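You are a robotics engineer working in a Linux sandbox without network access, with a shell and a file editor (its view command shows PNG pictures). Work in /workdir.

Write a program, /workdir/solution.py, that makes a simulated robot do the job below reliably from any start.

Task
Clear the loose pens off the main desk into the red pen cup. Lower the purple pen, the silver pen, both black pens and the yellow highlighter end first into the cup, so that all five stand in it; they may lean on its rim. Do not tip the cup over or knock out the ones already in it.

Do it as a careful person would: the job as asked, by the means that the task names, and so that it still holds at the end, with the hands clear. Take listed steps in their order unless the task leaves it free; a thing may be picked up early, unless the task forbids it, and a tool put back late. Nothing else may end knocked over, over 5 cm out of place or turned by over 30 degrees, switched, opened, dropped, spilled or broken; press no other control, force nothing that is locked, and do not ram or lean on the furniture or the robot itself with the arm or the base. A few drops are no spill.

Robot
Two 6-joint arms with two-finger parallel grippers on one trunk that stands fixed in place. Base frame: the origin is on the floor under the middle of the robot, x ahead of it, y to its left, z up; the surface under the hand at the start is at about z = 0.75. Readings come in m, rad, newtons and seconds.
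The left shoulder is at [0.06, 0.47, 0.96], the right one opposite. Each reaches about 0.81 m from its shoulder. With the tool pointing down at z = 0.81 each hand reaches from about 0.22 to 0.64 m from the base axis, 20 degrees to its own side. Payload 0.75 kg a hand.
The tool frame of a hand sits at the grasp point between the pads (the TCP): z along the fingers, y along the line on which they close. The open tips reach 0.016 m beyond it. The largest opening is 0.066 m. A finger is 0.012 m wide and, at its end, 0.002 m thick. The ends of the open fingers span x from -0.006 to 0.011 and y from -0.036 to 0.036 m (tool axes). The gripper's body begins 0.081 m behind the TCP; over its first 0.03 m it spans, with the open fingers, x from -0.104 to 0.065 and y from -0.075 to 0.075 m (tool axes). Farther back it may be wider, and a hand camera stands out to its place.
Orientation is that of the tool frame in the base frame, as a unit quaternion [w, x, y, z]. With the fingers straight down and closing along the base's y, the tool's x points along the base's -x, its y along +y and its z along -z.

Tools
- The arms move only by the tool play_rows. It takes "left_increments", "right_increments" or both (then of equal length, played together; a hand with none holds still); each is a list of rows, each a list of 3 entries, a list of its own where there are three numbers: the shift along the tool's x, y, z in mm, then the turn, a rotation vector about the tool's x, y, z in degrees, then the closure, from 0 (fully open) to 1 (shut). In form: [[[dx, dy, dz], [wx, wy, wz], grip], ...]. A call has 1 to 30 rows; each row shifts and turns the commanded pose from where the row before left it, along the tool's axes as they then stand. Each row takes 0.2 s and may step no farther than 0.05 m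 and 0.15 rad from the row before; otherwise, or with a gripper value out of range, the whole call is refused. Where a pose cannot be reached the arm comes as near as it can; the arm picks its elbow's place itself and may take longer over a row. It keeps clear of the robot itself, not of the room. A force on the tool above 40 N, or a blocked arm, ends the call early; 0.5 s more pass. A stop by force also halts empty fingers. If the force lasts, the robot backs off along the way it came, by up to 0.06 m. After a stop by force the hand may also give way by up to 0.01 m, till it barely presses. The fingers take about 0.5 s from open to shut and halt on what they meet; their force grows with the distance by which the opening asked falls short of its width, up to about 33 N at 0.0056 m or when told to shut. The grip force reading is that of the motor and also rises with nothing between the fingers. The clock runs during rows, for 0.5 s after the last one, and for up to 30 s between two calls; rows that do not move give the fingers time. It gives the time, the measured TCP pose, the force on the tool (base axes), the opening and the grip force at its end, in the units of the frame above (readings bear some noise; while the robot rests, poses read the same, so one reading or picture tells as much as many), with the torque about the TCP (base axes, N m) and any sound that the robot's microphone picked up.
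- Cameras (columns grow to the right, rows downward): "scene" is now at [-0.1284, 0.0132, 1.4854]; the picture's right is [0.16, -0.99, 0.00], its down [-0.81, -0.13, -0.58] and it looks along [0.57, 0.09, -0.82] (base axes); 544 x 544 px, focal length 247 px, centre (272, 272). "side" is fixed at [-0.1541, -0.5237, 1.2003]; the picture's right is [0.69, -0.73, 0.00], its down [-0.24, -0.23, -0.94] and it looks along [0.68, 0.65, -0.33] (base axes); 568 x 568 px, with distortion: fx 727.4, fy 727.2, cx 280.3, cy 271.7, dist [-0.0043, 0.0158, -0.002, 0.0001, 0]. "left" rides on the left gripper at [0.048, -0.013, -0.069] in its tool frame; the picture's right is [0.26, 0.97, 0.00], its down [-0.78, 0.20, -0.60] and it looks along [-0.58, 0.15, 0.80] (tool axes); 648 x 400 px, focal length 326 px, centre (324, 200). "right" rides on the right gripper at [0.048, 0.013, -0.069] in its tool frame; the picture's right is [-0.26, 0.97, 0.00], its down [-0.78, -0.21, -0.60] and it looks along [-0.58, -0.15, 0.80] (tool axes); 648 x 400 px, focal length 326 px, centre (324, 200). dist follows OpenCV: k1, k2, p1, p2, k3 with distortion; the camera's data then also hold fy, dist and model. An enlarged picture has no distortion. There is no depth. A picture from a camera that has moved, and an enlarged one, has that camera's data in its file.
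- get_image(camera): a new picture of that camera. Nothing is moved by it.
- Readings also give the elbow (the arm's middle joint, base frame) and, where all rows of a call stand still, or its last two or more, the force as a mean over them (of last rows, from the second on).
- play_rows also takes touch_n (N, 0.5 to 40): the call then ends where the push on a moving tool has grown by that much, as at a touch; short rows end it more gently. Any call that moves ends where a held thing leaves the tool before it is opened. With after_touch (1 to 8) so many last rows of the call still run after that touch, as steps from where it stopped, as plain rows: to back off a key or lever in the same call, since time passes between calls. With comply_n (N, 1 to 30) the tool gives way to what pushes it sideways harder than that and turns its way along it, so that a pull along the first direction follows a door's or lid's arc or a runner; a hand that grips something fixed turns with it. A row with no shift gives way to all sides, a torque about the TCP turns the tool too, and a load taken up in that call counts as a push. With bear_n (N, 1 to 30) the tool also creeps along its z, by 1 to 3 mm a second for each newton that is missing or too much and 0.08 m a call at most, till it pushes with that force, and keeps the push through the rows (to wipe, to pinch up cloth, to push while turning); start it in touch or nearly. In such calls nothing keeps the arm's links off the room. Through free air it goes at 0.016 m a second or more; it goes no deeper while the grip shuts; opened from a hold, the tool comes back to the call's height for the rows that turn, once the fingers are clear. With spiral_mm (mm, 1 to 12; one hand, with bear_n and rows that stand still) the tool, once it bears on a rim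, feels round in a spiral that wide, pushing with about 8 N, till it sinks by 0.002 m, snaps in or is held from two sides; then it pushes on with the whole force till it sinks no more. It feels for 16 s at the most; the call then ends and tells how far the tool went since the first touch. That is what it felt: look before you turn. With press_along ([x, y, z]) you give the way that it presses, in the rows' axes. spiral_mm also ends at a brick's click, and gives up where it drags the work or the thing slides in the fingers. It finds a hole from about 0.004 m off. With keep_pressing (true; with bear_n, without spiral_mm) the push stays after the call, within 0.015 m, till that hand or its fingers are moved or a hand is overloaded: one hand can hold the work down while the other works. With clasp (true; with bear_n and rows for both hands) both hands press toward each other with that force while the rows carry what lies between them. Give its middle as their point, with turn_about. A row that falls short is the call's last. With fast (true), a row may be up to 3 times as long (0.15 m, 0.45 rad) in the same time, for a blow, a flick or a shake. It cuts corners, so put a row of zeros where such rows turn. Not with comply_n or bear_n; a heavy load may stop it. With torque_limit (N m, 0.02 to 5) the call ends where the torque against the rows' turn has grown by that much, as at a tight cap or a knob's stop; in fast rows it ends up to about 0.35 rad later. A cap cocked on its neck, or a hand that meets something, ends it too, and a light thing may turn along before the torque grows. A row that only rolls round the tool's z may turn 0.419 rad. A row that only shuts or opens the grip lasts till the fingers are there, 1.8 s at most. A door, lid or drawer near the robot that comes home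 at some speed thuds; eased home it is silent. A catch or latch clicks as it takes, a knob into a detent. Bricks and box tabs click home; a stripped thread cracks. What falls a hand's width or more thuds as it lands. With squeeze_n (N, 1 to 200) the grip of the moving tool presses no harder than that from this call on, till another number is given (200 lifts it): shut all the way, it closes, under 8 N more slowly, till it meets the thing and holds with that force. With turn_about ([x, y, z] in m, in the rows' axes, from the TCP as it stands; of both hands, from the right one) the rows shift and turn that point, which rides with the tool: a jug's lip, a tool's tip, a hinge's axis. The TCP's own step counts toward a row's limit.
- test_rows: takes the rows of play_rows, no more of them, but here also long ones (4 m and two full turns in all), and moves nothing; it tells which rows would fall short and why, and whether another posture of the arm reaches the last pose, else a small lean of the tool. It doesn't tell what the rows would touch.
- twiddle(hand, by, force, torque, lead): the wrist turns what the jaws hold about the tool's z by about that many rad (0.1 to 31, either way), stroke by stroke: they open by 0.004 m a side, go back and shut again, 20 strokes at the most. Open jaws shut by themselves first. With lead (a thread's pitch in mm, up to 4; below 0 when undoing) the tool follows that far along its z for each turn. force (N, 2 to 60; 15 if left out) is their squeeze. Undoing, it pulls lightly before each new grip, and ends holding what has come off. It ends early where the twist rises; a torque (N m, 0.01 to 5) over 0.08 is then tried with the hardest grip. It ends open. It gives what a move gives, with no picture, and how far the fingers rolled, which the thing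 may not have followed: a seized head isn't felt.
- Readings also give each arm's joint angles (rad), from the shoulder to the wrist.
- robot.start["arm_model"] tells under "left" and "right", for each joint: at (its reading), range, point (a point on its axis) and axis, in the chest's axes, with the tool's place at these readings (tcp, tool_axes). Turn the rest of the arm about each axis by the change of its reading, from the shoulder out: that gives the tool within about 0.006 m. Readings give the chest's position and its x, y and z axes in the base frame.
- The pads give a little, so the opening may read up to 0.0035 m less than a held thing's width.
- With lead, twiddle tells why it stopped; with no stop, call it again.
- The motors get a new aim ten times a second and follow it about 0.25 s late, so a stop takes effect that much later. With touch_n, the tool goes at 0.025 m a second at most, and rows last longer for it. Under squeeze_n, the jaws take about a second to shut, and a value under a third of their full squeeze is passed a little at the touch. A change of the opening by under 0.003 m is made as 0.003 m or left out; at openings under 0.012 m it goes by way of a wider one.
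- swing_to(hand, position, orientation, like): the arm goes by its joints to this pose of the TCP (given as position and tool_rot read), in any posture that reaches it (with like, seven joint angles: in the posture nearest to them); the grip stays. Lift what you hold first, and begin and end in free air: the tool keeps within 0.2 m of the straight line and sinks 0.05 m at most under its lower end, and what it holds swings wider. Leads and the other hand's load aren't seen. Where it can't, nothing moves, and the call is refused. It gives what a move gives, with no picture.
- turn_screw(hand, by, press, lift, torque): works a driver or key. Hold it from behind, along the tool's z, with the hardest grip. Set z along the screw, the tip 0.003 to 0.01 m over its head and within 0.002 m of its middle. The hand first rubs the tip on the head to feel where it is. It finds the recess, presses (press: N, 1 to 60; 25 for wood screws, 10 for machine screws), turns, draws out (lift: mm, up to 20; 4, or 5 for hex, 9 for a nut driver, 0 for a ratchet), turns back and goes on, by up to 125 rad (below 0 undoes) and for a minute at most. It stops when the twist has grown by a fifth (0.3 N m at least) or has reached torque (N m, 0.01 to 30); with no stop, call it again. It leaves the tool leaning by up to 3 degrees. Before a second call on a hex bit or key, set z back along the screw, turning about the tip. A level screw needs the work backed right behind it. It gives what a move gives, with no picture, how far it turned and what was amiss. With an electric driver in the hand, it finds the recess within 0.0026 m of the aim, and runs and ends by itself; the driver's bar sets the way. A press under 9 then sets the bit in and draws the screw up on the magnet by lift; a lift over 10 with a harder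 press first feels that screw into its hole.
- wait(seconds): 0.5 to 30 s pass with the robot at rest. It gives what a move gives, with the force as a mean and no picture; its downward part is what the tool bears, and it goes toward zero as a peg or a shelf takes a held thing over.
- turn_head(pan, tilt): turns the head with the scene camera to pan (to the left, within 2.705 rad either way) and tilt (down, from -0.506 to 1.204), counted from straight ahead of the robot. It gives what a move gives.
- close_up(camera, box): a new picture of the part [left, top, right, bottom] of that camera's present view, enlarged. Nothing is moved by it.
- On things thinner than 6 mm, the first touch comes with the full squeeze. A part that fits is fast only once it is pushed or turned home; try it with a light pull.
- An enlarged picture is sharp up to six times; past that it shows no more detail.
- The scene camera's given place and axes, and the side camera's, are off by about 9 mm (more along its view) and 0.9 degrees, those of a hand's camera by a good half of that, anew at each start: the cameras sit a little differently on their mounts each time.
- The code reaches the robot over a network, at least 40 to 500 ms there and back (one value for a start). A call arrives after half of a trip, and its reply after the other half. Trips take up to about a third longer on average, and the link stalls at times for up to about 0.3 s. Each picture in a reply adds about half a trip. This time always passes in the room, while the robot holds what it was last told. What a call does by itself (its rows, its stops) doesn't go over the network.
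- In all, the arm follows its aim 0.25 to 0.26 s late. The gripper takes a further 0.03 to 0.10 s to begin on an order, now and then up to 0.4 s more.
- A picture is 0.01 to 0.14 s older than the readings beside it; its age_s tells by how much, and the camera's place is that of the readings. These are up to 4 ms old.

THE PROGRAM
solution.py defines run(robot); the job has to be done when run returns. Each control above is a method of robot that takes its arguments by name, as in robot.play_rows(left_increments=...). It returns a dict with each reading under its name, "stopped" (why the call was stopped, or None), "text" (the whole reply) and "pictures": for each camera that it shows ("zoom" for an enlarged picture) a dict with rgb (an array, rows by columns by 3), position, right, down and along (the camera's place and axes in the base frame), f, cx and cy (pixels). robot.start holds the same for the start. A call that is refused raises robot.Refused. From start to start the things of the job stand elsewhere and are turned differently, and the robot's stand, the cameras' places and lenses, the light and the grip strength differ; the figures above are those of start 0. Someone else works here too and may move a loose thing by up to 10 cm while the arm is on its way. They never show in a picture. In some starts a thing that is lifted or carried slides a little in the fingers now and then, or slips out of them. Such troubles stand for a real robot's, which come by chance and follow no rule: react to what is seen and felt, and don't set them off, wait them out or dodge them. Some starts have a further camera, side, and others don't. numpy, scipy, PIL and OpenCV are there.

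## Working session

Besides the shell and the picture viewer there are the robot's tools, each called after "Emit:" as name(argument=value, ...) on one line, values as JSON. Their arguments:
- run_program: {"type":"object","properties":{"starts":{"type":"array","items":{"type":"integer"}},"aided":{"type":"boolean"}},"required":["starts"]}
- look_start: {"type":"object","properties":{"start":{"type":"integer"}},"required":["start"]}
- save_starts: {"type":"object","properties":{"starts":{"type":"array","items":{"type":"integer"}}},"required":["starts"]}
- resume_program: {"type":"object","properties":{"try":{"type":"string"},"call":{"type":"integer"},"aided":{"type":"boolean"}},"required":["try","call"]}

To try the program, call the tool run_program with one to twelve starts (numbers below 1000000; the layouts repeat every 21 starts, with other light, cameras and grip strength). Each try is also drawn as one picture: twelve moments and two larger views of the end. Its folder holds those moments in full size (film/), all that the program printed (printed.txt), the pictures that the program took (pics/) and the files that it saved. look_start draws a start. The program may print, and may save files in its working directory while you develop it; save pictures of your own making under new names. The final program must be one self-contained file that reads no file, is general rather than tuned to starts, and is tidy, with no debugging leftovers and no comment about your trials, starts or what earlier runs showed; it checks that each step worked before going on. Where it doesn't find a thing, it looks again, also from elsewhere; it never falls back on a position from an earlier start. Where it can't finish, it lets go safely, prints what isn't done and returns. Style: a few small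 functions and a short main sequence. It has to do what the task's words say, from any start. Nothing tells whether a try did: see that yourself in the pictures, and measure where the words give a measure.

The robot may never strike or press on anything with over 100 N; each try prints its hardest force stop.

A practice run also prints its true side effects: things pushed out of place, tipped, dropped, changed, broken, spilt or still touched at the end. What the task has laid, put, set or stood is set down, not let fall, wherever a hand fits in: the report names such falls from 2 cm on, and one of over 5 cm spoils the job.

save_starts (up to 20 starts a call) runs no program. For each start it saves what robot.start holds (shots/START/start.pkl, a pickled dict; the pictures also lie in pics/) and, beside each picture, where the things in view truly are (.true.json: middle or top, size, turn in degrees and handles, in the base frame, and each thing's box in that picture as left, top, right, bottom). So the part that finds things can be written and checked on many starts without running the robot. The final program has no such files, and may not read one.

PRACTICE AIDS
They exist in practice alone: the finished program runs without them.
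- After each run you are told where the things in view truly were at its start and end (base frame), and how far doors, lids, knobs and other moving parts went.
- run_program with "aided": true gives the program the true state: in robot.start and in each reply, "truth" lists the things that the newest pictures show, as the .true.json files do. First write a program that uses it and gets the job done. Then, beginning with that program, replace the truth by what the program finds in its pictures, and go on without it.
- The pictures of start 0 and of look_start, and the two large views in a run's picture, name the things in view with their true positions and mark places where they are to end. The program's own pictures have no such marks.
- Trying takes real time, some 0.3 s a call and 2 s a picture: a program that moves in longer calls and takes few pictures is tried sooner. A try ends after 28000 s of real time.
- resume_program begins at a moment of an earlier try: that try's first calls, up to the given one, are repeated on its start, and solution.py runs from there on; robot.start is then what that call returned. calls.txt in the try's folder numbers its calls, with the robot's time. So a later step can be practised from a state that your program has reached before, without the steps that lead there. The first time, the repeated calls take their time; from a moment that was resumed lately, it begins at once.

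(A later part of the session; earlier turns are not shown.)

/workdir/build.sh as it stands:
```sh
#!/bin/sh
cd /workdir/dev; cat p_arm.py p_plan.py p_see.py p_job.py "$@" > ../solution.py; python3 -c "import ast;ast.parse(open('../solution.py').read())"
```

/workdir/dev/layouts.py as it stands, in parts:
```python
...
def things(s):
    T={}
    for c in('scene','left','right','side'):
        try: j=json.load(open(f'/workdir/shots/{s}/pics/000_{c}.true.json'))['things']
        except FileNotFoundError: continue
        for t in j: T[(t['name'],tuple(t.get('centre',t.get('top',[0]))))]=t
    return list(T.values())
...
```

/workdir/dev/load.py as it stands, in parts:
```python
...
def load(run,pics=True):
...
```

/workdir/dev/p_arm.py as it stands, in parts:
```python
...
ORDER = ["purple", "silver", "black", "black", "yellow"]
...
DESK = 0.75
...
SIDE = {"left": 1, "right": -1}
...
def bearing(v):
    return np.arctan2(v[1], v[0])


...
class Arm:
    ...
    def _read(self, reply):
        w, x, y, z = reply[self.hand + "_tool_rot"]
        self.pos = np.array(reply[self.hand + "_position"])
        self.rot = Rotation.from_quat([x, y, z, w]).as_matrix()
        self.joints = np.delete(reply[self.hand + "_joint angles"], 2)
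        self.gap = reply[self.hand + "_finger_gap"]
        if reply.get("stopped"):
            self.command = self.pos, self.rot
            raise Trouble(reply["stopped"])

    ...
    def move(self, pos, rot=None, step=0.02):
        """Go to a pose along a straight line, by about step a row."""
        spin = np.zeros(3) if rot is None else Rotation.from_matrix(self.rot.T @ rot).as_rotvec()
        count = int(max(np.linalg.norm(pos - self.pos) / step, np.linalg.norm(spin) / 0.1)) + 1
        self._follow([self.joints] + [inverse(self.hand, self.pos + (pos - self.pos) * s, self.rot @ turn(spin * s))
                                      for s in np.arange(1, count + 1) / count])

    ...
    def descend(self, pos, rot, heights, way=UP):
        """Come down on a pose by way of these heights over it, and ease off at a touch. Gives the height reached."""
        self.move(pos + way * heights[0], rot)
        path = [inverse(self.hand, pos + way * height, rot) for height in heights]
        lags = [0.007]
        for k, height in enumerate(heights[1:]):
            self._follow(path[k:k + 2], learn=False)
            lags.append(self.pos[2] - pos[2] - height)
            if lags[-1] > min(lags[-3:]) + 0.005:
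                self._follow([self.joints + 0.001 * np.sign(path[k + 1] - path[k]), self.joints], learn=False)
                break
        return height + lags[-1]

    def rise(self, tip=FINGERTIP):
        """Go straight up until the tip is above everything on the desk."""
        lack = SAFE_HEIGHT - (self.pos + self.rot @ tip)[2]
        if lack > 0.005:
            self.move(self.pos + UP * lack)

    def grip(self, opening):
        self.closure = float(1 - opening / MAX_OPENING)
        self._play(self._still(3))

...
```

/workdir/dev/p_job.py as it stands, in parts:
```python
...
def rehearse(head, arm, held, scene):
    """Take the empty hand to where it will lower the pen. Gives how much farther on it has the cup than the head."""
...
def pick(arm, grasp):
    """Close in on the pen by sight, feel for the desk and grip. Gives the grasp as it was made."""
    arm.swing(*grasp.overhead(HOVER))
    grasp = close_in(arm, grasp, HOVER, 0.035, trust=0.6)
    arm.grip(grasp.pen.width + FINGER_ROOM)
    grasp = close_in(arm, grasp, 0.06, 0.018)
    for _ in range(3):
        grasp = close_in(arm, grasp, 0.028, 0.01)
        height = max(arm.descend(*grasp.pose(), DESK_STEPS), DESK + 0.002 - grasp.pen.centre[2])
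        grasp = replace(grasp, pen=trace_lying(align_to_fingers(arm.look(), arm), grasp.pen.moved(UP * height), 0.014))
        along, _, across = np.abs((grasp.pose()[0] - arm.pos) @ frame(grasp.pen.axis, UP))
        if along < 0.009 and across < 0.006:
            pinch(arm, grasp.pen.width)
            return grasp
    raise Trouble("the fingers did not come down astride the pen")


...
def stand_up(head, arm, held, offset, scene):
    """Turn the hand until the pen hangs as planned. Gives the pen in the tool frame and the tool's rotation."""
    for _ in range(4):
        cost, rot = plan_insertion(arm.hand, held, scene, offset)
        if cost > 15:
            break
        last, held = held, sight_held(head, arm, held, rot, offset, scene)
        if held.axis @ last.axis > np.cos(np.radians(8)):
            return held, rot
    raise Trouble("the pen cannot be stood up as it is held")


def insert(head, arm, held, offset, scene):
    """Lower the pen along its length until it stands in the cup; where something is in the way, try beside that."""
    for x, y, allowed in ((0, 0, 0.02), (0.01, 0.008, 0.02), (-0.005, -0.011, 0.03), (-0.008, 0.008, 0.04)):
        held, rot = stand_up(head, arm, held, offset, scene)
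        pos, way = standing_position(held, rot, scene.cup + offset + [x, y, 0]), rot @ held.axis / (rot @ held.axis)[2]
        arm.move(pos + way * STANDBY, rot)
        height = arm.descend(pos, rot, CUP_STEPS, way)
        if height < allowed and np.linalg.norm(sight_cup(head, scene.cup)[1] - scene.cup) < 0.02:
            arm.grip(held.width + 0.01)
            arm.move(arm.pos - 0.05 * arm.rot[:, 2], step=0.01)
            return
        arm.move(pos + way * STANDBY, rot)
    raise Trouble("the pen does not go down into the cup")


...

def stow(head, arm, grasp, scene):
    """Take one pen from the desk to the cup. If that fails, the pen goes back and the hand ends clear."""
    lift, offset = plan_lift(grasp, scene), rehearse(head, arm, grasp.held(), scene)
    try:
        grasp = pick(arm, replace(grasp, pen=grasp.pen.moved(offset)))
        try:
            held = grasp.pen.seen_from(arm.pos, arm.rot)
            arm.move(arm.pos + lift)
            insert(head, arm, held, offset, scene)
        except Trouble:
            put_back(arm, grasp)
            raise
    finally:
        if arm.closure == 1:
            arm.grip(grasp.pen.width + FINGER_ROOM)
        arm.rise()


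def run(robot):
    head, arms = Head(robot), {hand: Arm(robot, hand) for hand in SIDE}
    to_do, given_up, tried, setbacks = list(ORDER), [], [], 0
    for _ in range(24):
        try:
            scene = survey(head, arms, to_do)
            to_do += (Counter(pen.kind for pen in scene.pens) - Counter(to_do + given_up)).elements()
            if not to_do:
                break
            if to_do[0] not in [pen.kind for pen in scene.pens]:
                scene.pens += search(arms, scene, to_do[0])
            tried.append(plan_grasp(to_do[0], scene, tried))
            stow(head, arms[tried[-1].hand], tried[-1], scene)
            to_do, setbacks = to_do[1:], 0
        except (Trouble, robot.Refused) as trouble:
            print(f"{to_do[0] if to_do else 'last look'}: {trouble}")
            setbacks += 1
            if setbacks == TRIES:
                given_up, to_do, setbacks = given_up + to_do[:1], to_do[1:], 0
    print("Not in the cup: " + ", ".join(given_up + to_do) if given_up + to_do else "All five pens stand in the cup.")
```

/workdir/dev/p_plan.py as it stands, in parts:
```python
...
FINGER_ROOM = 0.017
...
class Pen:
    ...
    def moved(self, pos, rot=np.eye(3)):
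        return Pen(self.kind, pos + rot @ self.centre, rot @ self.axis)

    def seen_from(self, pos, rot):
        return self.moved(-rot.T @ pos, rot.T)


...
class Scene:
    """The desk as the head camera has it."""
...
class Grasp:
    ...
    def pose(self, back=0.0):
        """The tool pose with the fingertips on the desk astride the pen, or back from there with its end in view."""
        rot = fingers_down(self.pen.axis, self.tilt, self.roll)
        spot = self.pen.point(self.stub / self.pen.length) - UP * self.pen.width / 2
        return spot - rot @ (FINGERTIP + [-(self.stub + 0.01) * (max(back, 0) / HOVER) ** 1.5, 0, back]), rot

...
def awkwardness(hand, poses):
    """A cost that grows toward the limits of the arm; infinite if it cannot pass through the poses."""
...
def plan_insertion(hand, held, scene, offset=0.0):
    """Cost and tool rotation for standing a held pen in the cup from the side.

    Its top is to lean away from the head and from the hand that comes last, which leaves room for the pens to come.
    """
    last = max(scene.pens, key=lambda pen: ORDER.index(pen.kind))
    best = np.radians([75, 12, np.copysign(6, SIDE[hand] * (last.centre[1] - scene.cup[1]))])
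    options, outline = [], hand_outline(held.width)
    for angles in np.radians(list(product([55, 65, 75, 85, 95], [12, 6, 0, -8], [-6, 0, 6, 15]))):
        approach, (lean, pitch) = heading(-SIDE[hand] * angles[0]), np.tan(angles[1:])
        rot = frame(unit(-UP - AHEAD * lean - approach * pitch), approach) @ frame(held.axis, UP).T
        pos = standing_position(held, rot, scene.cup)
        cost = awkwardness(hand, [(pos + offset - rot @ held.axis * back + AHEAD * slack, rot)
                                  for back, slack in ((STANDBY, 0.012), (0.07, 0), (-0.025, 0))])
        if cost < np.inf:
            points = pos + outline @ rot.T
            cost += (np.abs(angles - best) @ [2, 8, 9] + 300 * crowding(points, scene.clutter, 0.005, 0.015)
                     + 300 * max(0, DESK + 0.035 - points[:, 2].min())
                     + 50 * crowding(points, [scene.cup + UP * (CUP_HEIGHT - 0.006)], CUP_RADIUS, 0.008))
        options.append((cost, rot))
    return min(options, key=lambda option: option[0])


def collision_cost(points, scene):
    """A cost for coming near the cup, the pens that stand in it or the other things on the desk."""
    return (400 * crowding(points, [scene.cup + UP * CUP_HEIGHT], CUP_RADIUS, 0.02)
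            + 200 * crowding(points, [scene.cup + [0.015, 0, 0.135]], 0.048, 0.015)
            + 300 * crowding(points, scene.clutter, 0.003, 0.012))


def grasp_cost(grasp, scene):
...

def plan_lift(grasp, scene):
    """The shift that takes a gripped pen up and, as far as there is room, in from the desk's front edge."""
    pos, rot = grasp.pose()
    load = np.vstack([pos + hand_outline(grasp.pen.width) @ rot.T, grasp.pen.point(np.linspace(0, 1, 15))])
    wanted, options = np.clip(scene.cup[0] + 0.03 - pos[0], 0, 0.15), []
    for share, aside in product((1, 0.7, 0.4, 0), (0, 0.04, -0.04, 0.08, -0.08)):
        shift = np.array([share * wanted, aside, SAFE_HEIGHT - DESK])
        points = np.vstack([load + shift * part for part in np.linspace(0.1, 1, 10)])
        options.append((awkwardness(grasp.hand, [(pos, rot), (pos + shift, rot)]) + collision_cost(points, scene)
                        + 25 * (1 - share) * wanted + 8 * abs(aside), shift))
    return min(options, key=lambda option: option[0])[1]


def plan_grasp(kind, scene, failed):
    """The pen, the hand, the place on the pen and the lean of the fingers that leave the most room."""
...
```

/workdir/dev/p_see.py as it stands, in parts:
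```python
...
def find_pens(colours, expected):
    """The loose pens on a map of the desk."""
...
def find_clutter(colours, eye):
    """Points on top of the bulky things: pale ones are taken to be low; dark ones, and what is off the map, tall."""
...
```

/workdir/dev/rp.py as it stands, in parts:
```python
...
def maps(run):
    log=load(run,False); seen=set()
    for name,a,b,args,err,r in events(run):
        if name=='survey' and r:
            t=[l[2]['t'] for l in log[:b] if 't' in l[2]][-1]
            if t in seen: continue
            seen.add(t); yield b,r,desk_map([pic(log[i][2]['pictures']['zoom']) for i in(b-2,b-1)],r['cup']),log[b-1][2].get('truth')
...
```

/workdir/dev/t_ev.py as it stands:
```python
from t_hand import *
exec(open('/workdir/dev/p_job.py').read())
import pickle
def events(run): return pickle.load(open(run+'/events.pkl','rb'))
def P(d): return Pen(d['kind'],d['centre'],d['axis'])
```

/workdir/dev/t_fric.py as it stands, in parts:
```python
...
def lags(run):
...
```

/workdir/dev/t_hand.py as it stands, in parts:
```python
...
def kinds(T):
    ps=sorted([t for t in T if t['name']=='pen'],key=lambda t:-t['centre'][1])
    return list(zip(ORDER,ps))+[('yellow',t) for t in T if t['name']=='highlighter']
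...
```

```bash
cd /workdir/dev; python3 - <<'E'
def sub(f,*pairs):
    s=open(f).read()
    for a,b in pairs:
        assert s.count(a)==1,(f,a)
        s=s.replace(a,b)
    open(f,'w').write(s)
sub('p_arm.py',
('''        self.gap = reply[self.hand + "_finger_gap"]
''','''        self.gap = reply[self.hand + "_finger_gap"]
        self.push = reply[self.hand + "_ft_force"][2]
'''),
('''min(lags[-3:]) + 0.005:''','''min(lags[-3:]) + (0.003 if self.push > 18 else 0.005):'''))
sub('p_plan.py',
('''    best = np.radians([75, 12, np.copysign(6, SIDE[hand] * (last.centre[1] - scene.cup[1]))])
''','''    best = np.radians([75, 6, 12] if SIDE[hand] * (last.centre[1] - scene.cup[1]) > 0 else [75, 12, 0])
'''),
('''[12, 6, 0, -8], [-6, 0, 6, 15]''','''[12, 6, 0, -6], [-6, 0, 6, 12]'''),
('''def plan_lift(grasp, scene):''','''def plan_lift(arm, grasp, scene):'''),
('''        options.append((awkwardness(grasp.hand, [(pos, rot), (pos + shift, rot)]) + collision_cost(points, scene)
                        + 25 * (1 - share) * wanted + 8 * abs(aside), shift))
''','''        options.append((awkwardness(arm.hand, [(arm.pos, arm.rot), (arm.pos + shift, arm.rot)])
                        + collision_cost(points, scene) + 25 * (1 - share) * wanted + 8 * abs(aside), shift))
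'''))
sub('p_job.py',
('''    for _ in range(4):
        cost, rot = plan_insertion(arm.hand, held, scene, offset)''','''    for tolerance in np.radians([4, 6, 8, 8]):
        cost, rot = plan_insertion(arm.hand, held, scene, offset)'''),
('''np.cos(np.radians(8)):''','''np.cos(tolerance):'''),
('''((0, 0, 0.02), (0.01, 0.008, 0.02), (-0.005, -0.011, 0.03), (-0.008, 0.008, 0.04))''','''((0, 0, 0.02), (0.01, 0.008, 0.03), (-0.005, -0.011, 0.035), (-0.008, 0.008, 0.04))'''),
('''    lift, offset = plan_lift(grasp, scene), rehearse(head, arm, grasp.held(), scene)
    try:
        grasp = pick(arm, replace(grasp, pen=grasp.pen.moved(offset)))
        try:
            held = grasp.pen.seen_from(arm.pos, arm.rot)
            arm.move(arm.pos + lift)
''','''    offset = rehearse(head, arm, plan.held(), scene)
    try:
        grasp = pick(arm, replace(plan, pen=plan.pen.moved(offset)))
        try:
            held = grasp.pen.seen_from(arm.pos, arm.rot)
            arm.move(arm.pos + plan_lift(arm, plan, scene))
'''),
('def stow(head, arm, grasp, scene):','def stow(head, arm, plan, scene):'),
('arm.grip(grasp.pen.width + FINGER_ROOM)\n        arm.rise()','arm.grip(plan.pen.width + FINGER_ROOM)\n        arm.rise()'),
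('''            to_do += (Counter(pen.kind for pen in scene.pens) - Counter(to_do + given_up)).elements()
''','''            strays = Counter(pen.kind for pen in scene.pens) - Counter(to_do + given_up)
            to_do = sorted([*to_do, *strays.elements()], key=ORDER.index)
'''),
('''    print("Not in the cup: " + ", ".join(given_up + to_do) if given_up + to_do else "All five pens stand in the cup.")''',
'''    left_out = ", ".join(given_up + to_do)
    print(f"Not lowered into the cup: {left_out}" if left_out else "All five pens stand in the cup.")'''))
E
cat > t_plan.py <<'E'
from t_ev import *
M=pickle.load(open('/tmp/maps.pkl','rb')); from layouts import things
for s in map(int,sys.argv[1:]):
    tag,c,K=M[s]
    t=time.time(); c=np.float32(c); pens=find_pens(c,ORDER); K=[Pen(*k) for k in K]; T=things(s)
    off=K[0].centre-kinds(T)[0][1]['centre']; cup=np.array([t['centre'] for t in T if t['name']=='pen cup'][0])+off; cup[2]=DESK
    sc=Scene(cup,pens,find_clutter(c,np.array([-0.128,0.013,1.485])),None); out=[]
    for kind in ORDER:
        g=plan_grasp(kind,sc,[]); pos,rot=g.pose(); held=g.held(); ci,R=plan_insertion(g.hand,held,sc,np.array([0.015,0,0])); d=R@held.axis
        out.append(f"{g.hand[0]} s{g.stub*1e3:.0f} t{np.degrees(g.tilt):.0f} r{np.degrees(g.roll):.0f} c{grasp_cost(g,sc):.0f}+{ci:.0f} a{abs(np.degrees(bearing(R[:,2]))):.0f} l{-np.degrees(d[0]):.0f},{-np.degrees(d[1]):.0f}")
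        sc.pens=[p for p in sc.pens if np.any(p.centre!=g.pen.centre)]
    print(s,cup[:2].round(2),' | '.join(out),f'{time.time()-t:.0f}s')
E
(python3 t_plan.py 0 2 4 6 8 10 12 14 16 18 20 > /tmp/a.txt & python3 t_plan.py 1 3 5 7 9 11 13 15 17 19 > /tmp/b.txt; wait) 2>&1 | grep -v -i Warn; sort -n /tmp/a.txt /tmp/b.txt
```

```text
0 [0.58 0.03] l s25 t30 r0 c4+2 a61 l9,5 | l s25 t30 r0 c4+2 a61 l9,5 | r s25 t30 r0 c4+4 a65 l-3,-5 | r s25 t30 r0 c4+4 a65 l-3,-5 | l s19 t30 r0 c4+2 a61 l9,5 11s
1 [0.51 0.01] l s25 t30 r0 c4+0 a73 l12,-0 | l s25 t30 r0 c4+0 a73 l12,0 | r s25 t30 r0 c4+2 a79 l6,-0 | r s25 t10 r0 c5+0 a67 l11,11 | r s19 t20 r0 c4+1 a78 l7,6 12s
2 [0.55 0.02] l s25 t30 r0 c4+1 a68 l6,0 | l s25 t30 r0 c4+1 a68 l6,0 | r s25 t30 r0 c4+3 a68 l3,-5 | r s25 t30 r0 c4+3 a68 l3,-5 | r s19 t20 r0 c4+2 a65 l3,5 10s
3 [0.48 0.04] l s25 t20 r7 c6+0 a80 l12,0 | l s25 t38 r0 c5+0 a85 l12,-0 | r s25 t30 r0 c4+2 a75 l2,6 | r s25 t10 r0 c5+0 a78 l9,11 | r s19 t30 r13 c7+2 a75 l2,6 11s
4 [ 0.46 -0.03] l s25 t20 r0 c5+0 a80 l12,-0 | l s25 t30 r0 c4+0 a82 l12,-0 | r s25 t30 r0 c4+0 a80 l9,11 | r s25 t10 r0 c6+0 a78 l9,11 | r s19 t30 r-7 c4+0 a80 l9,11 12s
5 [ 0.52 -0.02] l s25 t30 r0 c4+1 a68 l6,-0 | l s25 t30 r0 c4+1 a68 l6,0 | r s25 t10 r0 c5+0 a78 l9,11 | r s25 t30 r0 c4+2 a70 l-3,12 | r s19 t30 r0 c3+2 a69 l8,5 12s
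6 [ 0.56 -0.02] l s25 t20 r7 c6+2 a67 l6,0 | l s25 t30 r0 c4+2 a68 l3,5 | r s25 t30 r0 c4+3 a71 l-4,6 | r s25 t10 r0 c5+1 a65 l5,11 | r s19 t30 r0 c4+3 a71 l-4,6 11s
7 [ 0.42 -0.02] l s25 t30 r0 c4+0 a82 l12,-0 | l s25 t38 r0 c5+0 a85 l12,-0 | r s25 t30 r0 c4+0 a80 l9,11 | r s25 t30 r0 c4+0 a80 l9,11 | r s19 t20 r0 c6+0 a79 l9,11 12s
8 [0.47 0.04] l s25 t30 r-7 c5+0 a82 l12,0 | l s25 t30 r0 c4+0 a82 l12,-0 | l s25 t30 r0 c4+0 a82 l12,-0 | r s25 t30 r0 c4+2 a75 l2,6 | r s19 t20 r0 c4+1 a75 l3,12 12s
9 [0.49 0.02] l s25 t20 r0 c5+0 a80 l12,-0 | l s25 t30 r0 c4+0 a82 l12,-0 | r s25 t30 r0 c4+2 a75 l2,6 | r s25 t30 r0 c4+2 a75 l2,6 | r s19 t20 r0 c4+1 a75 l3,12 11s
10 [ 0.47 -0.02] l s25 t20 r7 c8+0 a80 l12,-0 | l s25 t30 r0 c4+0 a82 l12,-0 | r s25 t10 r0 c5+0 a78 l9,11 | r s25 t20 r0 c6+0 a79 l9,11 | r s19 t30 r0 c4+1 a70 l11,11 13s
11 [0.44 0.  ] l s25 t30 r7 c6+0 a82 l12,0 | l s25 t30 r0 c4+0 a82 l12,0 | r s25 t30 r0 c5+0 a80 l9,11 | r s25 t10 r0 c5+0 a78 l9,11 | r s19 t20 r-13 c9+0 a79 l9,11 13s
12 [0.6  0.01] l s25 t30 r0 c4+3 a62 l-6,0 | l s25 t30 r0 c4+3 a62 l-6,-0 | r s25 t30 r0 c4+4 a65 l-3,-5 | r s25 t30 r0 c4+4 a65 l-3,-5 | r s19 t30 r0 c4+4 a62 l-6,-0 11s
13 [ 0.48 -0.01] l s25 t20 r0 c5+0 a80 l12,-0 | l s25 t30 r0 c4+0 a82 l12,-0 | r s25 t30 r0 c4+1 a75 l3,12 | r s25 t10 r0 c6+0 a78 l9,11 | r s19 t30 r0 c4+1 a75 l3,12 13s
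14 [0.55 0.04] l s25 t30 r-7 c6+1 a62 l12,0 | l s25 t30 r0 c4+1 a62 l12,0 | r s25 t30 r0 c4+3 a68 l3,-5 | r s25 t30 r0 c4+3 a68 l3,-5 | r s19 t30 r0 c3+3 a68 l3,-5 10s
15 [0.47 0.04] l s25 t10 r13 c9+2 a80 l15,-11 | l s25 t30 r0 c4+0 a82 l12,0 | r s25 t30 r0 c4+2 a75 l2,6 | r s25 t30 r0 c4+2 a75 l2,6 | r s19 t30 r0 c4+2 a75 l2,6 11s
16 [0.48 0.07] l s25 t30 r0 c4+0 a82 l12,-0 | l s25 t38 r-13 c31+0 a85 l12,-0 | r s25 t30 r0 c4+3 a79 l6,-0 | r s25 t10 r0 c5+1 a75 l3,12 | r s19 t30 r0 c4+2 a79 l6,-0 11s
17 [ 0.53 -0.03] l s25 t30 r0 c4+1 a71 l9,5 | l s25 t30 r0 c4+1 a71 l9,5 | r s25 t30 r0 c4+2 a70 l-3,12 | r s25 t30 r0 c4+2 a70 l-3,12 | l s19 t30 r7 c5+1 a71 l9,5 12s
18 [ 0.51 -0.  ] l s45 t20 r0 c7+3 a71 l14,-5 | l s25 t30 r0 c5+1 a79 l6,0 | r s25 t30 r0 c4+2 a70 l-3,12 | r s25 t20 r0 c5+1 a75 l3,12 | r s19 t20 r0 c4+1 a75 l3,12 12s
19 [0.56 0.04] l s25 t10 r-13 c9+2 a59 l15,-5 | l s25 t30 r0 c4+1 a68 l6,0 | r s25 t30 r0 c4+4 a68 l3,-5 | r s25 t30 r0 c4+4 a68 l3,-5 | r s19 t30 r0 c4+4 a68 l3,-5 11s
20 [ 0.43 -0.04] l s25 t30 r0 c4+0 a82 l12,0 | l s25 t30 r0 c4+0 a82 l12,-0 | r s25 t30 r0 c4+0 a80 l9,11 | r s25 t30 r0 c4+0 a80 l9,11 | r s19 t38 r13 c12+0 a82 l9,11 12s
```

```bash
cd /workdir/dev; sed -i 's/@ \[2, 8, 9\]/@ [2, 5, 14]/' p_plan.py; (python3 t_plan.py 0 2 6 12 14 16 > /tmp/a.txt & python3 t_plan.py 1 3 5 15 17 19 > /tmp/b.txt; wait) 2>&1 | grep -v -i Warn; sort -n /tmp/a.txt /tmp/b.txt
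```

```text
0 [0.58 0.03] l s25 t30 r0 c4+1 a65 l0,0 | l s25 t30 r0 c4+1 a65 l-0,-0 | r s25 t30 r0 c4+5 a62 l-6,-0 | r s25 t30 r0 c4+5 a62 l-6,-0 | l s19 t30 r0 c4+1 a65 l-0,-0 11s
1 [0.51 0.01] l s25 t30 r0 c4+0 a73 l12,-0 | l s25 t30 r0 c4+0 a73 l12,0 | r s25 t30 r0 c4+2 a70 l-3,12 | r s25 t10 r0 c5+0 a67 l11,11 | r s19 t20 r0 c4+1 a75 l3,12 12s
2 [0.55 0.02] l s25 t30 r0 c4+1 a68 l6,0 | l s25 t30 r0 c4+1 a68 l6,0 | r s25 t30 r0 c4+4 a61 l-3,5 | r s25 t30 r0 c4+4 a61 l-3,5 | r s19 t20 r0 c4+2 a65 l3,5 11s
3 [0.48 0.04] l s25 t20 r7 c6+0 a80 l12,0 | l s25 t38 r0 c5+0 a85 l12,-0 | r s25 t30 r0 c4+2 a70 l-3,12 | r s25 t20 r0 c5+1 a75 l3,12 | r s19 t30 r13 c7+2 a70 l-3,12 11s
5 [ 0.52 -0.02] l s25 t30 r0 c4+1 a68 l6,-0 | l s25 t30 r0 c4+1 a68 l6,0 | r s25 t30 r0 c5+1 a70 l-3,12 | r s25 t10 r0 c5+0 a78 l9,11 | r s19 t30 r0 c3+1 a70 l-3,12 12s
6 [ 0.56 -0.02] l s25 t20 r7 c6+1 a75 l0,-0 | l s25 t30 r0 c4+2 a72 l-6,0 | r s25 t20 r0 c5+2 a62 l-1,11 | r s25 t10 r0 c5+1 a65 l5,11 | r s19 t30 r0 c4+3 a71 l-4,6 11s
12 [0.6  0.01] l s25 t30 r0 c4+2 a62 l-6,0 | l s25 t30 r0 c4+2 a62 l-6,-0 | r s25 t20 r0 c5+4 a63 l-3,5 | r s25 t20 r0 c5+4 a63 l-3,5 | r s19 t30 r0 c4+4 a62 l-6,-0 10s
14 [0.55 0.04] l s25 t30 r-7 c6+1 a68 l6,0 | l s25 t30 r0 c4+1 a68 l6,0 | r s25 t30 r0 c4+4 a72 l-6,-0 | r s25 t10 r0 c5+3 a65 l5,11 | r s19 t30 r0 c3+4 a72 l-6,-0 10s
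15 [0.47 0.04] l s25 t10 r13 c9+3 a80 l15,-11 | l s25 t30 r0 c4+0 a82 l12,0 | r s25 t30 r0 c4+2 a70 l-3,12 | r s25 t30 r0 c4+2 a70 l-3,12 | r s19 t30 r0 c4+2 a70 l-3,12 11s
16 [0.48 0.07] l s25 t30 r0 c4+0 a82 l12,-0 | l s25 t38 r-13 c31+0 a85 l12,-0 | r s25 t30 r0 c4+3 a71 l-4,6 | r s25 t10 r0 c5+1 a75 l3,12 | r s19 t30 r0 c4+3 a71 l-4,6 11s
17 [ 0.53 -0.03] l s25 t30 r0 c4+1 a75 l-0,-0 | l s25 t30 r0 c4+1 a75 l-0,-0 | r s25 t30 r0 c4+1 a70 l-3,12 | r s25 t30 r0 c4+1 a70 l-3,12 | l s19 t30 r7 c5+1 a75 l-0,-0 11s
19 [0.56 0.04] l s25 t10 r-13 c9+3 a59 l15,-5 | l s25 t30 r0 c4+1 a68 l6,0 | r s25 t30 r0 c4+5 a72 l-6,-0 | r s25 t20 r0 c5+3 a63 l-3,5 | r s19 t30 r0 c4+4 a72 l-6,-0 11s
```

```bash
cd /workdir; ./build.sh logger.py
```

```text
(no output)
```

Emit:
run_program(starts=[168,170,174,180,182,187,185,184,171,183,179,188], aided=true)

```text
start 168: the program ran to its end; ended at 566 s after 315 calls; force stops 0; side effects: none; picture: runs/018_start168/film.png
truly, at the start (base frame, m): pen middle [0.49, 0.186, 0.755], turned -154.0 degrees; red pen cup top [0.543, 0.026, 0.753], turned 44.0 degrees; pen middle [0.45, 0.11, 0.755], turned 0.0 degrees; pen middle [0.478, -0.154, 0.755], turned -6.0 degrees; pen cup middle [0.543, 0.026, 0.795], turned 44.0 degrees; pen middle [0.435, -0.215, 0.755], turned 165.0 degrees; highlighter middle [0.392, -0.06, 0.757], turned 107.0 degrees
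truly, at the end (base frame, m): pen middle [0.532, 0.043, 0.819], turned 107.0 degrees; red pen cup top [0.554, 0.038, 0.753], turned 41.0 degrees; pen middle [0.569, 0.035, 0.816], turned 126.0 degrees; pen middle [0.548, 0.055, 0.819], turned -73.0 degrees; pen cup middle [0.554, 0.038, 0.795], turned 41.0 degrees; pen middle [0.539, 0.05, 0.819], turned 107.0 degrees; highlighter middle [0.561, 0.014, 0.814], turned 58.0 degrees; cable tray box middle [0.465, 0.398, 0.771], turned -91.0 degrees; monitor arm elbow middle [0.758, -0.485, 1.02], turned to 0.0 degrees (shut -30.0, open 20.0); cat figure middle [0.69, 0.445, 0.797], turned -90.0 degrees; desk bowl middle [0.69, 0.455, 0.785], turned -90.0 degrees
truly, parts that move: monitor arm elbow turns from -30 (shut) to 20 (open) degrees: 0 at the start, 0 to 0 on the way, 0 at the end; desk monitor turns from -25 (shut) to 25 (open) degrees: 0 at the start, 0 to 0 on the way, 0 at the end
All five pens stand in the cup.

start 170: the program ran to its end; ended at 573 s after 327 calls; force stops 0; side effects: none; picture: runs/018_start170/film.png
truly, at the start (base frame, m): pen middle [0.642, 0.196, 0.755], turned -4.0 degrees; red pen cup top [0.544, 0.029, 0.753], turned -50.0 degrees; pen middle [0.476, 0.125, 0.755], turned 4.0 degrees; pen middle [0.615, -0.175, 0.755], turned -174.0 degrees; pen cup middle [0.544, 0.029, 0.795], turned -50.0 degrees; pen middle [0.603, -0.223, 0.755], turned -7.0 degrees; highlighter middle [0.57, -0.08, 0.757], turned -143.0 degrees; cable tray box middle [0.515, 0.398, 0.771], turned -91.0 degrees
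truly, at the end (base frame, m): pen middle [0.559, 0.038, 0.815], turned 160.0 degrees; red pen cup top [0.545, 0.032, 0.753], turned -50.0 degrees; pen middle [0.549, 0.015, 0.817], turned 54.0 degrees; pen middle [0.536, 0.05, 0.819], turned 89.0 degrees; pen cup middle [0.545, 0.032, 0.795], turned -50.0 degrees; pen middle [0.529, 0.039, 0.816], turned -75.0 degrees; highlighter middle [0.541, 0.03, 0.814], turned 134.0 degrees; cable tray box middle [0.515, 0.398, 0.771], turned -91.0 degrees
truly, parts that move: monitor arm elbow turns from -30 (shut) to 20 (open) degrees: 0 at the start, 0 to 0 on the way, 0 at the end; desk monitor turns from -25 (shut) to 25 (open) degrees: 0 at the start, 0 to 0 on the way, 0 at the end
purple: the pen does not stay in its place
All five pens stand in the cup.

start 174: the program ran to its end; ended at 588 s after 294 calls; force stops 0; side effects: none; picture: runs/018_start174/film.png
truly, at the start (base frame, m): pen middle [0.548, 0.132, 0.755], turned 156.0 degrees; red pen cup top [0.552, -0.032, 0.753], turned 72.0 degrees; pen middle [0.464, 0.056, 0.755], turned 15.0 degrees; pen middle [0.443, -0.18, 0.755], turned -160.0 degrees; pen cup middle [0.552, -0.032, 0.795], turned 72.0 degrees; pen middle [0.422, -0.278, 0.755], turned 144.0 degrees; highlighter middle [0.45, -0.12, 0.757], turned 0.0 degrees; cable tray box middle [0.465, 0.348, 0.771], turned -91.0 degrees
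truly, at the end (base frame, m): pen middle [0.589, -0.031, 0.823], turned -40.0 degrees; red pen cup top [0.563, -0.03, 0.753], turned 71.0 degrees; pen middle [0.546, -0.013, 0.823], turned -49.0 degrees; pen middle [0.557, -0.017, 0.815], turned 78.0 degrees; pen cup middle [0.563, -0.03, 0.795], turned 71.0 degrees; pen middle [0.572, -0.01, 0.821], turned 91.0 degrees; highlighter middle [0.574, -0.025, 0.813], turned -106.0 degrees; cable tray box middle [0.465, 0.348, 0.771], turned -91.0 degrees; cat figure middle [0.69, 0.395, 0.797], turned -90.0 degrees; desk bowl middle [0.69, 0.405, 0.785], turned -90.0 degrees; monitor arm elbow middle [0.758, -0.535, 1.02], turned to 0.0 degrees (shut -30.0, open 20.0); monitor lead middle [0.715, -0.207, 0.782]
truly, parts that move: monitor arm elbow turns from -30 (shut) to 20 (open) degrees: 0 at the start, 0 to 0 on the way, 0 at the end; desk monitor turns from -25 (shut) to 25 (open) degrees: 0 at the start, 0 to 0 on the way, 0 at the end
All five pens stand in the cup.

start 180: the program ran to its end; ended at 620 s after 342 calls; force stops 0; side effects: none; picture: runs/018_start180/film.png
truly, at the start (base frame, m): pen middle [0.495, 0.191, 0.755], turned 25.0 degrees; red pen cup top [0.577, 0.018, 0.753], turned 65.0 degrees; pen middle [0.562, 0.111, 0.755], turned -167.0 degrees; pen middle [0.426, -0.136, 0.755], turned 179.0 degrees; pen cup middle [0.577, 0.018, 0.795], turned 65.0 degrees; pen middle [0.485, -0.232, 0.755], turned -31.0 degrees; highlighter middle [0.549, -0.083, 0.757], turned -179.0 degrees
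truly, at the end (base frame, m): pen middle [0.572, 0.011, 0.817], turned 94.0 degrees; red pen cup top [0.585, 0.023, 0.753], turned 66.0 degrees; pen middle [0.567, 0.031, 0.818], turned -161.0 degrees; pen middle [0.586, 0.035, 0.815], turned 71.0 degrees; pen cup middle [0.585, 0.023, 0.795], turned 66.0 degrees; pen middle [0.599, 0.009, 0.818], turned 75.0 degrees; highlighter middle [0.587, 0.01, 0.814], turned -156.0 degrees; cable tray box middle [0.465, 0.398, 0.771], turned -91.0 degrees; monitor arm elbow middle [0.758, -0.485, 1.02], turned to 0.0 degrees (shut -30.0, open 20.0); cat figure middle [0.69, 0.445, 0.797], turned -90.0 degrees; desk bowl middle [0.69, 0.455, 0.785], turned -90.0 degrees
truly, parts that move: monitor arm elbow turns from -30 (shut) to 20 (open) degrees: 0 at the start, 0 to 0 on the way, 0 at the end; desk monitor turns from -25 (shut) to 25 (open) degrees: 0 at the start, 0 to 0 on the way, 0 at the end
All five pens stand in the cup.

start 182: the program ran to its end; ended at 474 s after 283 calls; force stops 0; side effects: none; picture: runs/018_start182/film.png
truly, at the start (base frame, m): pen middle [0.448, 0.15, 0.755], turned -176.0 degrees; red pen cup top [0.557, 0.042, 0.753], turned 106.0 degrees; pen middle [0.454, 0.117, 0.755], turned -2.0 degrees; pen middle [0.443, -0.172, 0.755], turned -7.0 degrees; pen cup middle [0.557, 0.042, 0.795], turned 106.0 degrees; pen middle [0.423, -0.211, 0.755], turned -175.0 degrees; highlighter middle [0.419, -0.122, 0.757], turned -3.0 degrees
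truly, at the end (base frame, m): pen middle [0.613, 0.043, 0.824], turned 114.0 degrees; red pen cup top [0.585, 0.04, 0.753], turned 108.0 degrees; pen middle [0.598, 0.028, 0.817], turned -172.0 degrees; pen middle [0.566, 0.056, 0.822], turned -68.0 degrees; pen cup middle [0.585, 0.04, 0.795], turned 108.0 degrees; pen middle [0.565, 0.034, 0.821], turned -164.0 degrees; highlighter middle [0.602, 0.041, 0.814], turned 51.0 degrees; cable tray box middle [0.465, 0.398, 0.771], turned -91.0 degrees; monitor arm elbow middle [0.758, -0.485, 1.02], turned to 0.0 degrees (shut -30.0, open 20.0); cat figure middle [0.69, 0.445, 0.797], turned -90.0 degrees; desk bowl middle [0.69, 0.455, 0.785], turned -90.0 degrees
truly, parts that move: monitor arm elbow turns from -30 (shut) to 20 (open) degrees: 0 at the start, 0 to 0 on the way, 0 at the end; desk monitor turns from -25 (shut) to 25 (open) degrees: 0 at the start, 0 to 0 on the way, 0 at the end
All five pens stand in the cup.

start 187: the program ran to its end; ended at 593 s after 357 calls; force stops 0; side effects: none; picture: runs/018_start187/film.png
truly, at the start (base frame, m): pen middle [0.562, 0.242, 0.755], turned 91.0 degrees; red pen cup top [0.568, 0.041, 0.753], turned -165.0 degrees; pen middle [0.427, 0.105, 0.755], turned -132.0 degrees; pen middle [0.441, -0.159, 0.755], turned 147.0 degrees; pen cup middle [0.568, 0.041, 0.795], turned -165.0 degrees; pen middle [0.445, -0.225, 0.755], turned 2.0 degrees; highlighter middle [0.496, -0.072, 0.757], turned 170.0 degrees; cable tray box middle [0.465, 0.398, 0.771], turned -91.0 degrees
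truly, at the end (base frame, m): pen middle [0.585, 0.018, 0.818], turned 42.0 degrees; red pen cup top [0.582, 0.038, 0.753], turned -166.0 degrees; pen middle [0.579, 0.057, 0.817], turned 45.0 degrees; pen middle [0.571, 0.033, 0.815], turned -133.0 degrees; pen cup middle [0.582, 0.038, 0.795], turned -166.0 degrees; pen middle [0.574, 0.021, 0.819], turned 43.0 degrees; highlighter middle [0.586, 0.034, 0.811], turned -136.0 degrees; cable tray box middle [0.465, 0.398, 0.771], turned -91.0 degrees; monitor arm elbow middle [0.758, -0.485, 1.02], turned to 0.0 degrees (shut -30.0, open 20.0); cat figure middle [0.69, 0.445, 0.797], turned -90.0 degrees; desk bowl middle [0.69, 0.455, 0.785], turned -90.0 degrees
truly, parts that move: monitor arm elbow turns from -30 (shut) to 20 (open) degrees: 0 at the start, 0 to 0 on the way, 0 at the end; desk monitor turns from -25 (shut) to 25 (open) degrees: 0 at the start, 0 to 0 on the way, 0 at the end
silver: stopped in row 9 (left hand): the held thing left the tool; the commanded pose is now the measured one
All five pens stand in the cup.

start 185: the program ran to its end; ended at 527 s after 314 calls; force stops 0; side effects: none; picture: runs/018_start185/film.png
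truly, at the start (base frame, m): pen middle [0.41, 0.13, 0.755], turned 0.0 degrees; red pen cup top [0.525, -0.024, 0.753], turned 124.0 degrees; pen middle [0.46, 0.088, 0.755], turned -9.0 degrees; pen middle [0.402, -0.202, 0.755], turned -176.0 degrees; pen cup middle [0.525, -0.024, 0.795], turned 124.0 degrees; pen middle [0.38, -0.25, 0.755], turned -15.0 degrees; highlighter middle [0.353, -0.097, 0.757], turned 65.0 degrees; cable tray box middle [0.415, 0.348, 0.771], turned -91.0 degrees; monitor lead middle [0.665, -0.207, 0.782]
truly, at the end (base frame, m): pen middle [0.525, -0.042, 0.817], turned 15.0 degrees; red pen cup top [0.532, -0.026, 0.753], turned 121.0 degrees; pen middle [0.533, -0.01, 0.816], turned -139.0 degrees; pen middle [0.555, -0.008, 0.824], turned 113.0 degrees; pen cup middle [0.532, -0.026, 0.795], turned 121.0 degrees; pen middle [0.527, -0.019, 0.817], turned -97.0 degrees; highlighter middle [0.548, -0.024, 0.814], turned -177.0 degrees; cable tray box middle [0.415, 0.348, 0.771], turned -91.0 degrees; cat figure middle [0.64, 0.395, 0.797], turned -90.0 degrees; desk bowl middle [0.64, 0.405, 0.785], turned -90.0 degrees; monitor arm elbow middle [0.708, -0.535, 1.02], turned to 0.0 degrees (shut -30.0, open 20.0); monitor lead middle [0.665, -0.207, 0.782]; desk monitor middle [0.817, -0.368, 1.023], turned to 0.0 degrees (shut -25.0, open 25.0)
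truly, parts that move: monitor arm elbow turns from -30 (shut) to 20 (open) degrees: 0 at the start, 0 to 0 on the way, 0 at the end; desk monitor turns from -25 (shut) to 25 (open) degrees: 0 at the start, 0 to 0 on the way, 0 at the end
black: the pen is not where it was
All five pens stand in the cup.

start 184: the program ran to its end; ended at 535 s after 326 calls; force stops 0; side effects: none; picture: runs/018_start184/film.png
truly, at the start (base frame, m): pen middle [0.478, 0.18, 0.755], turned -172.0 degrees; red pen cup top [0.47, 0.064, 0.753], turned -106.0 degrees; pen middle [0.529, 0.134, 0.755], turned -175.0 degrees; pen middle [0.421, -0.137, 0.755], turned -9.0 degrees; pen cup middle [0.47, 0.064, 0.795], turned -106.0 degrees; pen middle [0.482, -0.214, 0.755], turned -169.0 degrees; highlighter middle [0.472, -0.047, 0.757], turned -6.0 degrees
truly, at the end (base frame, m): pen middle [0.506, 0.045, 0.816], turned 5.0 degrees; red pen cup top [0.493, 0.057, 0.753], turned -120.0 degrees; pen middle [0.513, 0.057, 0.819], turned 20.0 degrees; pen middle [0.488, 0.076, 0.818], turned -131.0 degrees; pen cup middle [0.493, 0.057, 0.795], turned -120.0 degrees; pen middle [0.497, 0.074, 0.818], turned 48.0 degrees; highlighter middle [0.509, 0.07, 0.814], turned -143.0 degrees; cable tray box middle [0.465, 0.398, 0.771], turned -91.0 degrees; monitor arm elbow middle [0.758, -0.485, 1.02], turned to 0.0 degrees (shut -30.0, open 20.0); cat figure middle [0.69, 0.445, 0.797], turned -90.0 degrees; desk bowl middle [0.69, 0.455, 0.785], turned -90.0 degrees
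truly, parts that move: monitor arm elbow turns from -30 (shut) to 20 (open) degrees: 0 at the start, 0 to 0 on the way, 0 at the end; desk monitor turns from -25 (shut) to 25 (open) degrees: 0 at the start, 0 to 0 on the way, 0 at the end
All five pens stand in the cup.

start 171: the program ran to its end; ended at 601 s after 319 calls; force stops 0; side effects: none; picture: runs/018_start171/film.png
truly, at the start (base frame, m): pen middle [0.487, 0.202, 0.755], turned 164.0 degrees; red pen cup top [0.466, 0.036, 0.753], turned -11.0 degrees; pen middle [0.481, 0.112, 0.755], turned -177.0 degrees; pen middle [0.478, -0.147, 0.755], turned 151.0 degrees; pen cup middle [0.466, 0.036, 0.795], turned -11.0 degrees; pen middle [0.475, -0.233, 0.755], turned -174.0 degrees; highlighter middle [0.48, -0.071, 0.757], turned -11.0 degrees
truly, at the end (base frame, m): pen middle [0.51, 0.04, 0.817], turned 68.0 degrees; red pen cup top [0.491, 0.035, 0.753], turned -6.0 degrees; pen middle [0.501, 0.029, 0.814], turned -37.0 degrees; pen middle [0.484, 0.052, 0.817], turned 63.0 degrees; pen cup middle [0.491, 0.035, 0.795], turned -6.0 degrees; pen middle [0.485, 0.042, 0.818], turned 79.0 degrees; highlighter middle [0.505, 0.051, 0.814], turned -79.0 degrees; cable tray box middle [0.465, 0.398, 0.771], turned -91.0 degrees; monitor arm elbow middle [0.758, -0.485, 1.02], turned to 0.0 degrees (shut -30.0, open 20.0); cat figure middle [0.69, 0.445, 0.797], turned -90.0 degrees; desk bowl middle [0.69, 0.455, 0.785], turned -90.0 degrees
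truly, parts that move: monitor arm elbow turns from -30 (shut) to 20 (open) degrees: 0 at the start, 0 to 0 on the way, 0 at the end; desk monitor turns from -25 (shut) to 25 (open) degrees: 0 at the start, 0 to 0 on the way, 0 at the end
black: the pen is not where it was
All five pens stand in the cup.

start 183: the program ran to its end; ended at 545 s after 304 calls; force stops 0; side effects: none; picture: runs/018_start183/film.png
truly, at the start (base frame, m): pen middle [0.51, 0.173, 0.755], turned -151.0 degrees; red pen cup top [0.472, 0.037, 0.753], turned -29.0 degrees; pen middle [0.45, 0.11, 0.755], turned 0.0 degrees; pen middle [0.535, -0.151, 0.755], turned -5.0 degrees; pen cup middle [0.472, 0.037, 0.795], turned -29.0 degrees; pen middle [0.468, -0.229, 0.755], turned -14.0 degrees; highlighter middle [0.462, -0.087, 0.757], turned 3.0 degrees; cable tray box middle [0.465, 0.398, 0.771], turned -91.0 degrees
truly, at the end (base frame, m): pen middle [0.484, 0.015, 0.816], turned -18.0 degrees; red pen cup top [0.477, 0.03, 0.753], turned -18.0 degrees; pen middle [0.493, 0.04, 0.817], turned 159.0 degrees; pen middle [0.478, 0.046, 0.817], turned -102.0 degrees; pen cup middle [0.477, 0.03, 0.795], turned -18.0 degrees; pen middle [0.469, 0.05, 0.82], turned -97.0 degrees; highlighter middle [0.484, 0.031, 0.814], turned -77.0 degrees; cable tray box middle [0.465, 0.398, 0.771], turned -91.0 degrees; monitor arm elbow middle [0.758, -0.485, 1.02], turned to 0.0 degrees (shut -30.0, open 20.0); cat figure middle [0.69, 0.445, 0.797], turned -90.0 degrees; desk bowl middle [0.69, 0.455, 0.785], turned -90.0 degrees
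truly, parts that move: monitor arm elbow turns from -30 (shut) to 20 (open) degrees: 0 at the start, 0 to 0 on the way, 0 at the end; desk monitor turns from -25 (shut) to 25 (open) degrees: 0 at the start, 0 to 0 on the way, 0 at the end
black: the pen is not where it was
All five pens stand in the cup.

start 179: the program ran to its end; ended at 647 s after 360 calls; force stops 0; side effects: none; picture: runs/018_start179/film.png
truly, at the start (base frame, m): pen middle [0.541, 0.111, 0.755], turned 62.0 degrees; red pen cup top [0.434, -0.019, 0.753], turned -158.0 degrees; pen middle [0.382, 0.065, 0.755], turned -2.0 degrees; pen middle [0.4, -0.226, 0.755], turned 14.0 degrees; pen cup middle [0.434, -0.019, 0.795], turned -158.0 degrees; pen middle [0.41, -0.27, 0.755], turned 0.0 degrees; highlighter middle [0.494, -0.132, 0.757], turned -41.0 degrees; cable tray box middle [0.415, 0.348, 0.771], turned -91.0 degrees; monitor lead middle [0.665, -0.207, 0.782]
truly, at the end (base frame, m): pen middle [0.461, -0.023, 0.822], turned -19.0 degrees; red pen cup top [0.437, -0.025, 0.753], turned -154.0 degrees; pen middle [0.45, -0.042, 0.819], turned -172.0 degrees; pen middle [0.441, -0.004, 0.821], turned -116.0 degrees; pen cup middle [0.437, -0.025, 0.795], turned -154.0 degrees; pen middle [0.449, -0.018, 0.815], turned -112.0 degrees; highlighter middle [0.434, -0.019, 0.812], turned 47.0 degrees; cable tray box middle [0.415, 0.348, 0.771], turned -91.0 degrees; cat figure middle [0.64, 0.395, 0.797], turned -90.0 degrees; desk bowl middle [0.64, 0.405, 0.785], turned -90.0 degrees; monitor arm elbow middle [0.708, -0.535, 1.02], turned to 0.0 degrees (shut -30.0, open 20.0); monitor lead middle [0.665, -0.207, 0.782]; desk monitor middle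 [0.817, -0.368, 1.023], turned to 0.0 degrees (shut -25.0, open 25.0)
truly, parts that move: monitor arm elbow turns from -30 (shut) to 20 (open) degrees: 0 at the start, 0 to 0 on the way, 0 at the end; desk monitor turns from -25 (shut) to 25 (open) degrees: 0 at the start, 0 to 0 on the way, 0 at the end
silver: the pen is not where it was
black: stopped in row 9 (right hand): the held thing left the tool; the commanded pose is now the measured one
black: stopped in row 6 (right hand): the held thing left the tool; the commanded pose is now the measured one
All five pens stand in the cup.

start 188: the program ran to its end; ended at 571 s after 327 calls; force stops 0; side effects: none; picture: runs/018_start188/film.png
truly, at the start (base frame, m): pen middle [0.384, 0.108, 0.755], turned -16.0 degrees; red pen cup top [0.423, -0.039, 0.753], turned -139.0 degrees; pen middle [0.399, 0.055, 0.755], turned 175.0 degrees; pen middle [0.385, -0.204, 0.755], turned -176.0 degrees; pen cup middle [0.423, -0.039, 0.795], turned -139.0 degrees; pen middle [0.509, -0.301, 0.755], turned 151.0 degrees; highlighter middle [0.487, -0.143, 0.757], turned 174.0 degrees; cable tray box middle [0.415, 0.348, 0.771], turned -91.0 degrees
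truly, at the end (base frame, m): pen middle [0.445, -0.025, 0.816], turned 174.0 degrees; red pen cup top [0.432, -0.037, 0.753], turned -139.0 degrees; pen middle [0.45, -0.034, 0.818], turned -11.0 degrees; pen middle [0.424, -0.018, 0.817], turned 59.0 degrees; pen cup middle [0.432, -0.037, 0.795], turned -139.0 degrees; pen middle [0.432, -0.025, 0.816], turned 57.0 degrees; highlighter middle [0.438, -0.042, 0.814], turned 47.0 degrees; cable tray box middle [0.415, 0.348, 0.771], turned -91.0 degrees; cat figure middle [0.64, 0.395, 0.797], turned -90.0 degrees; desk bowl middle [0.64, 0.405, 0.785], turned -90.0 degrees; monitor arm elbow middle [0.708, -0.535, 1.02], turned to 0.0 degrees (shut -30.0, open 20.0); monitor lead middle [0.665, -0.207, 0.782]; desk monitor middle [0.817, -0.369, 1.023], turned to 0.0 degrees (shut -25.0, open 25.0)
truly, parts that move: monitor arm elbow turns from -30 (shut) to 20 (open) degrees: 0 at the start, 0 to 0 on the way, 0 at the end; desk monitor turns from -25 (shut) to 25 (open) degrees: 0 at the start, 0 to 0 on the way, 0 at the end
purple: the pen is not where it was
All five pens stand in the cup.
```

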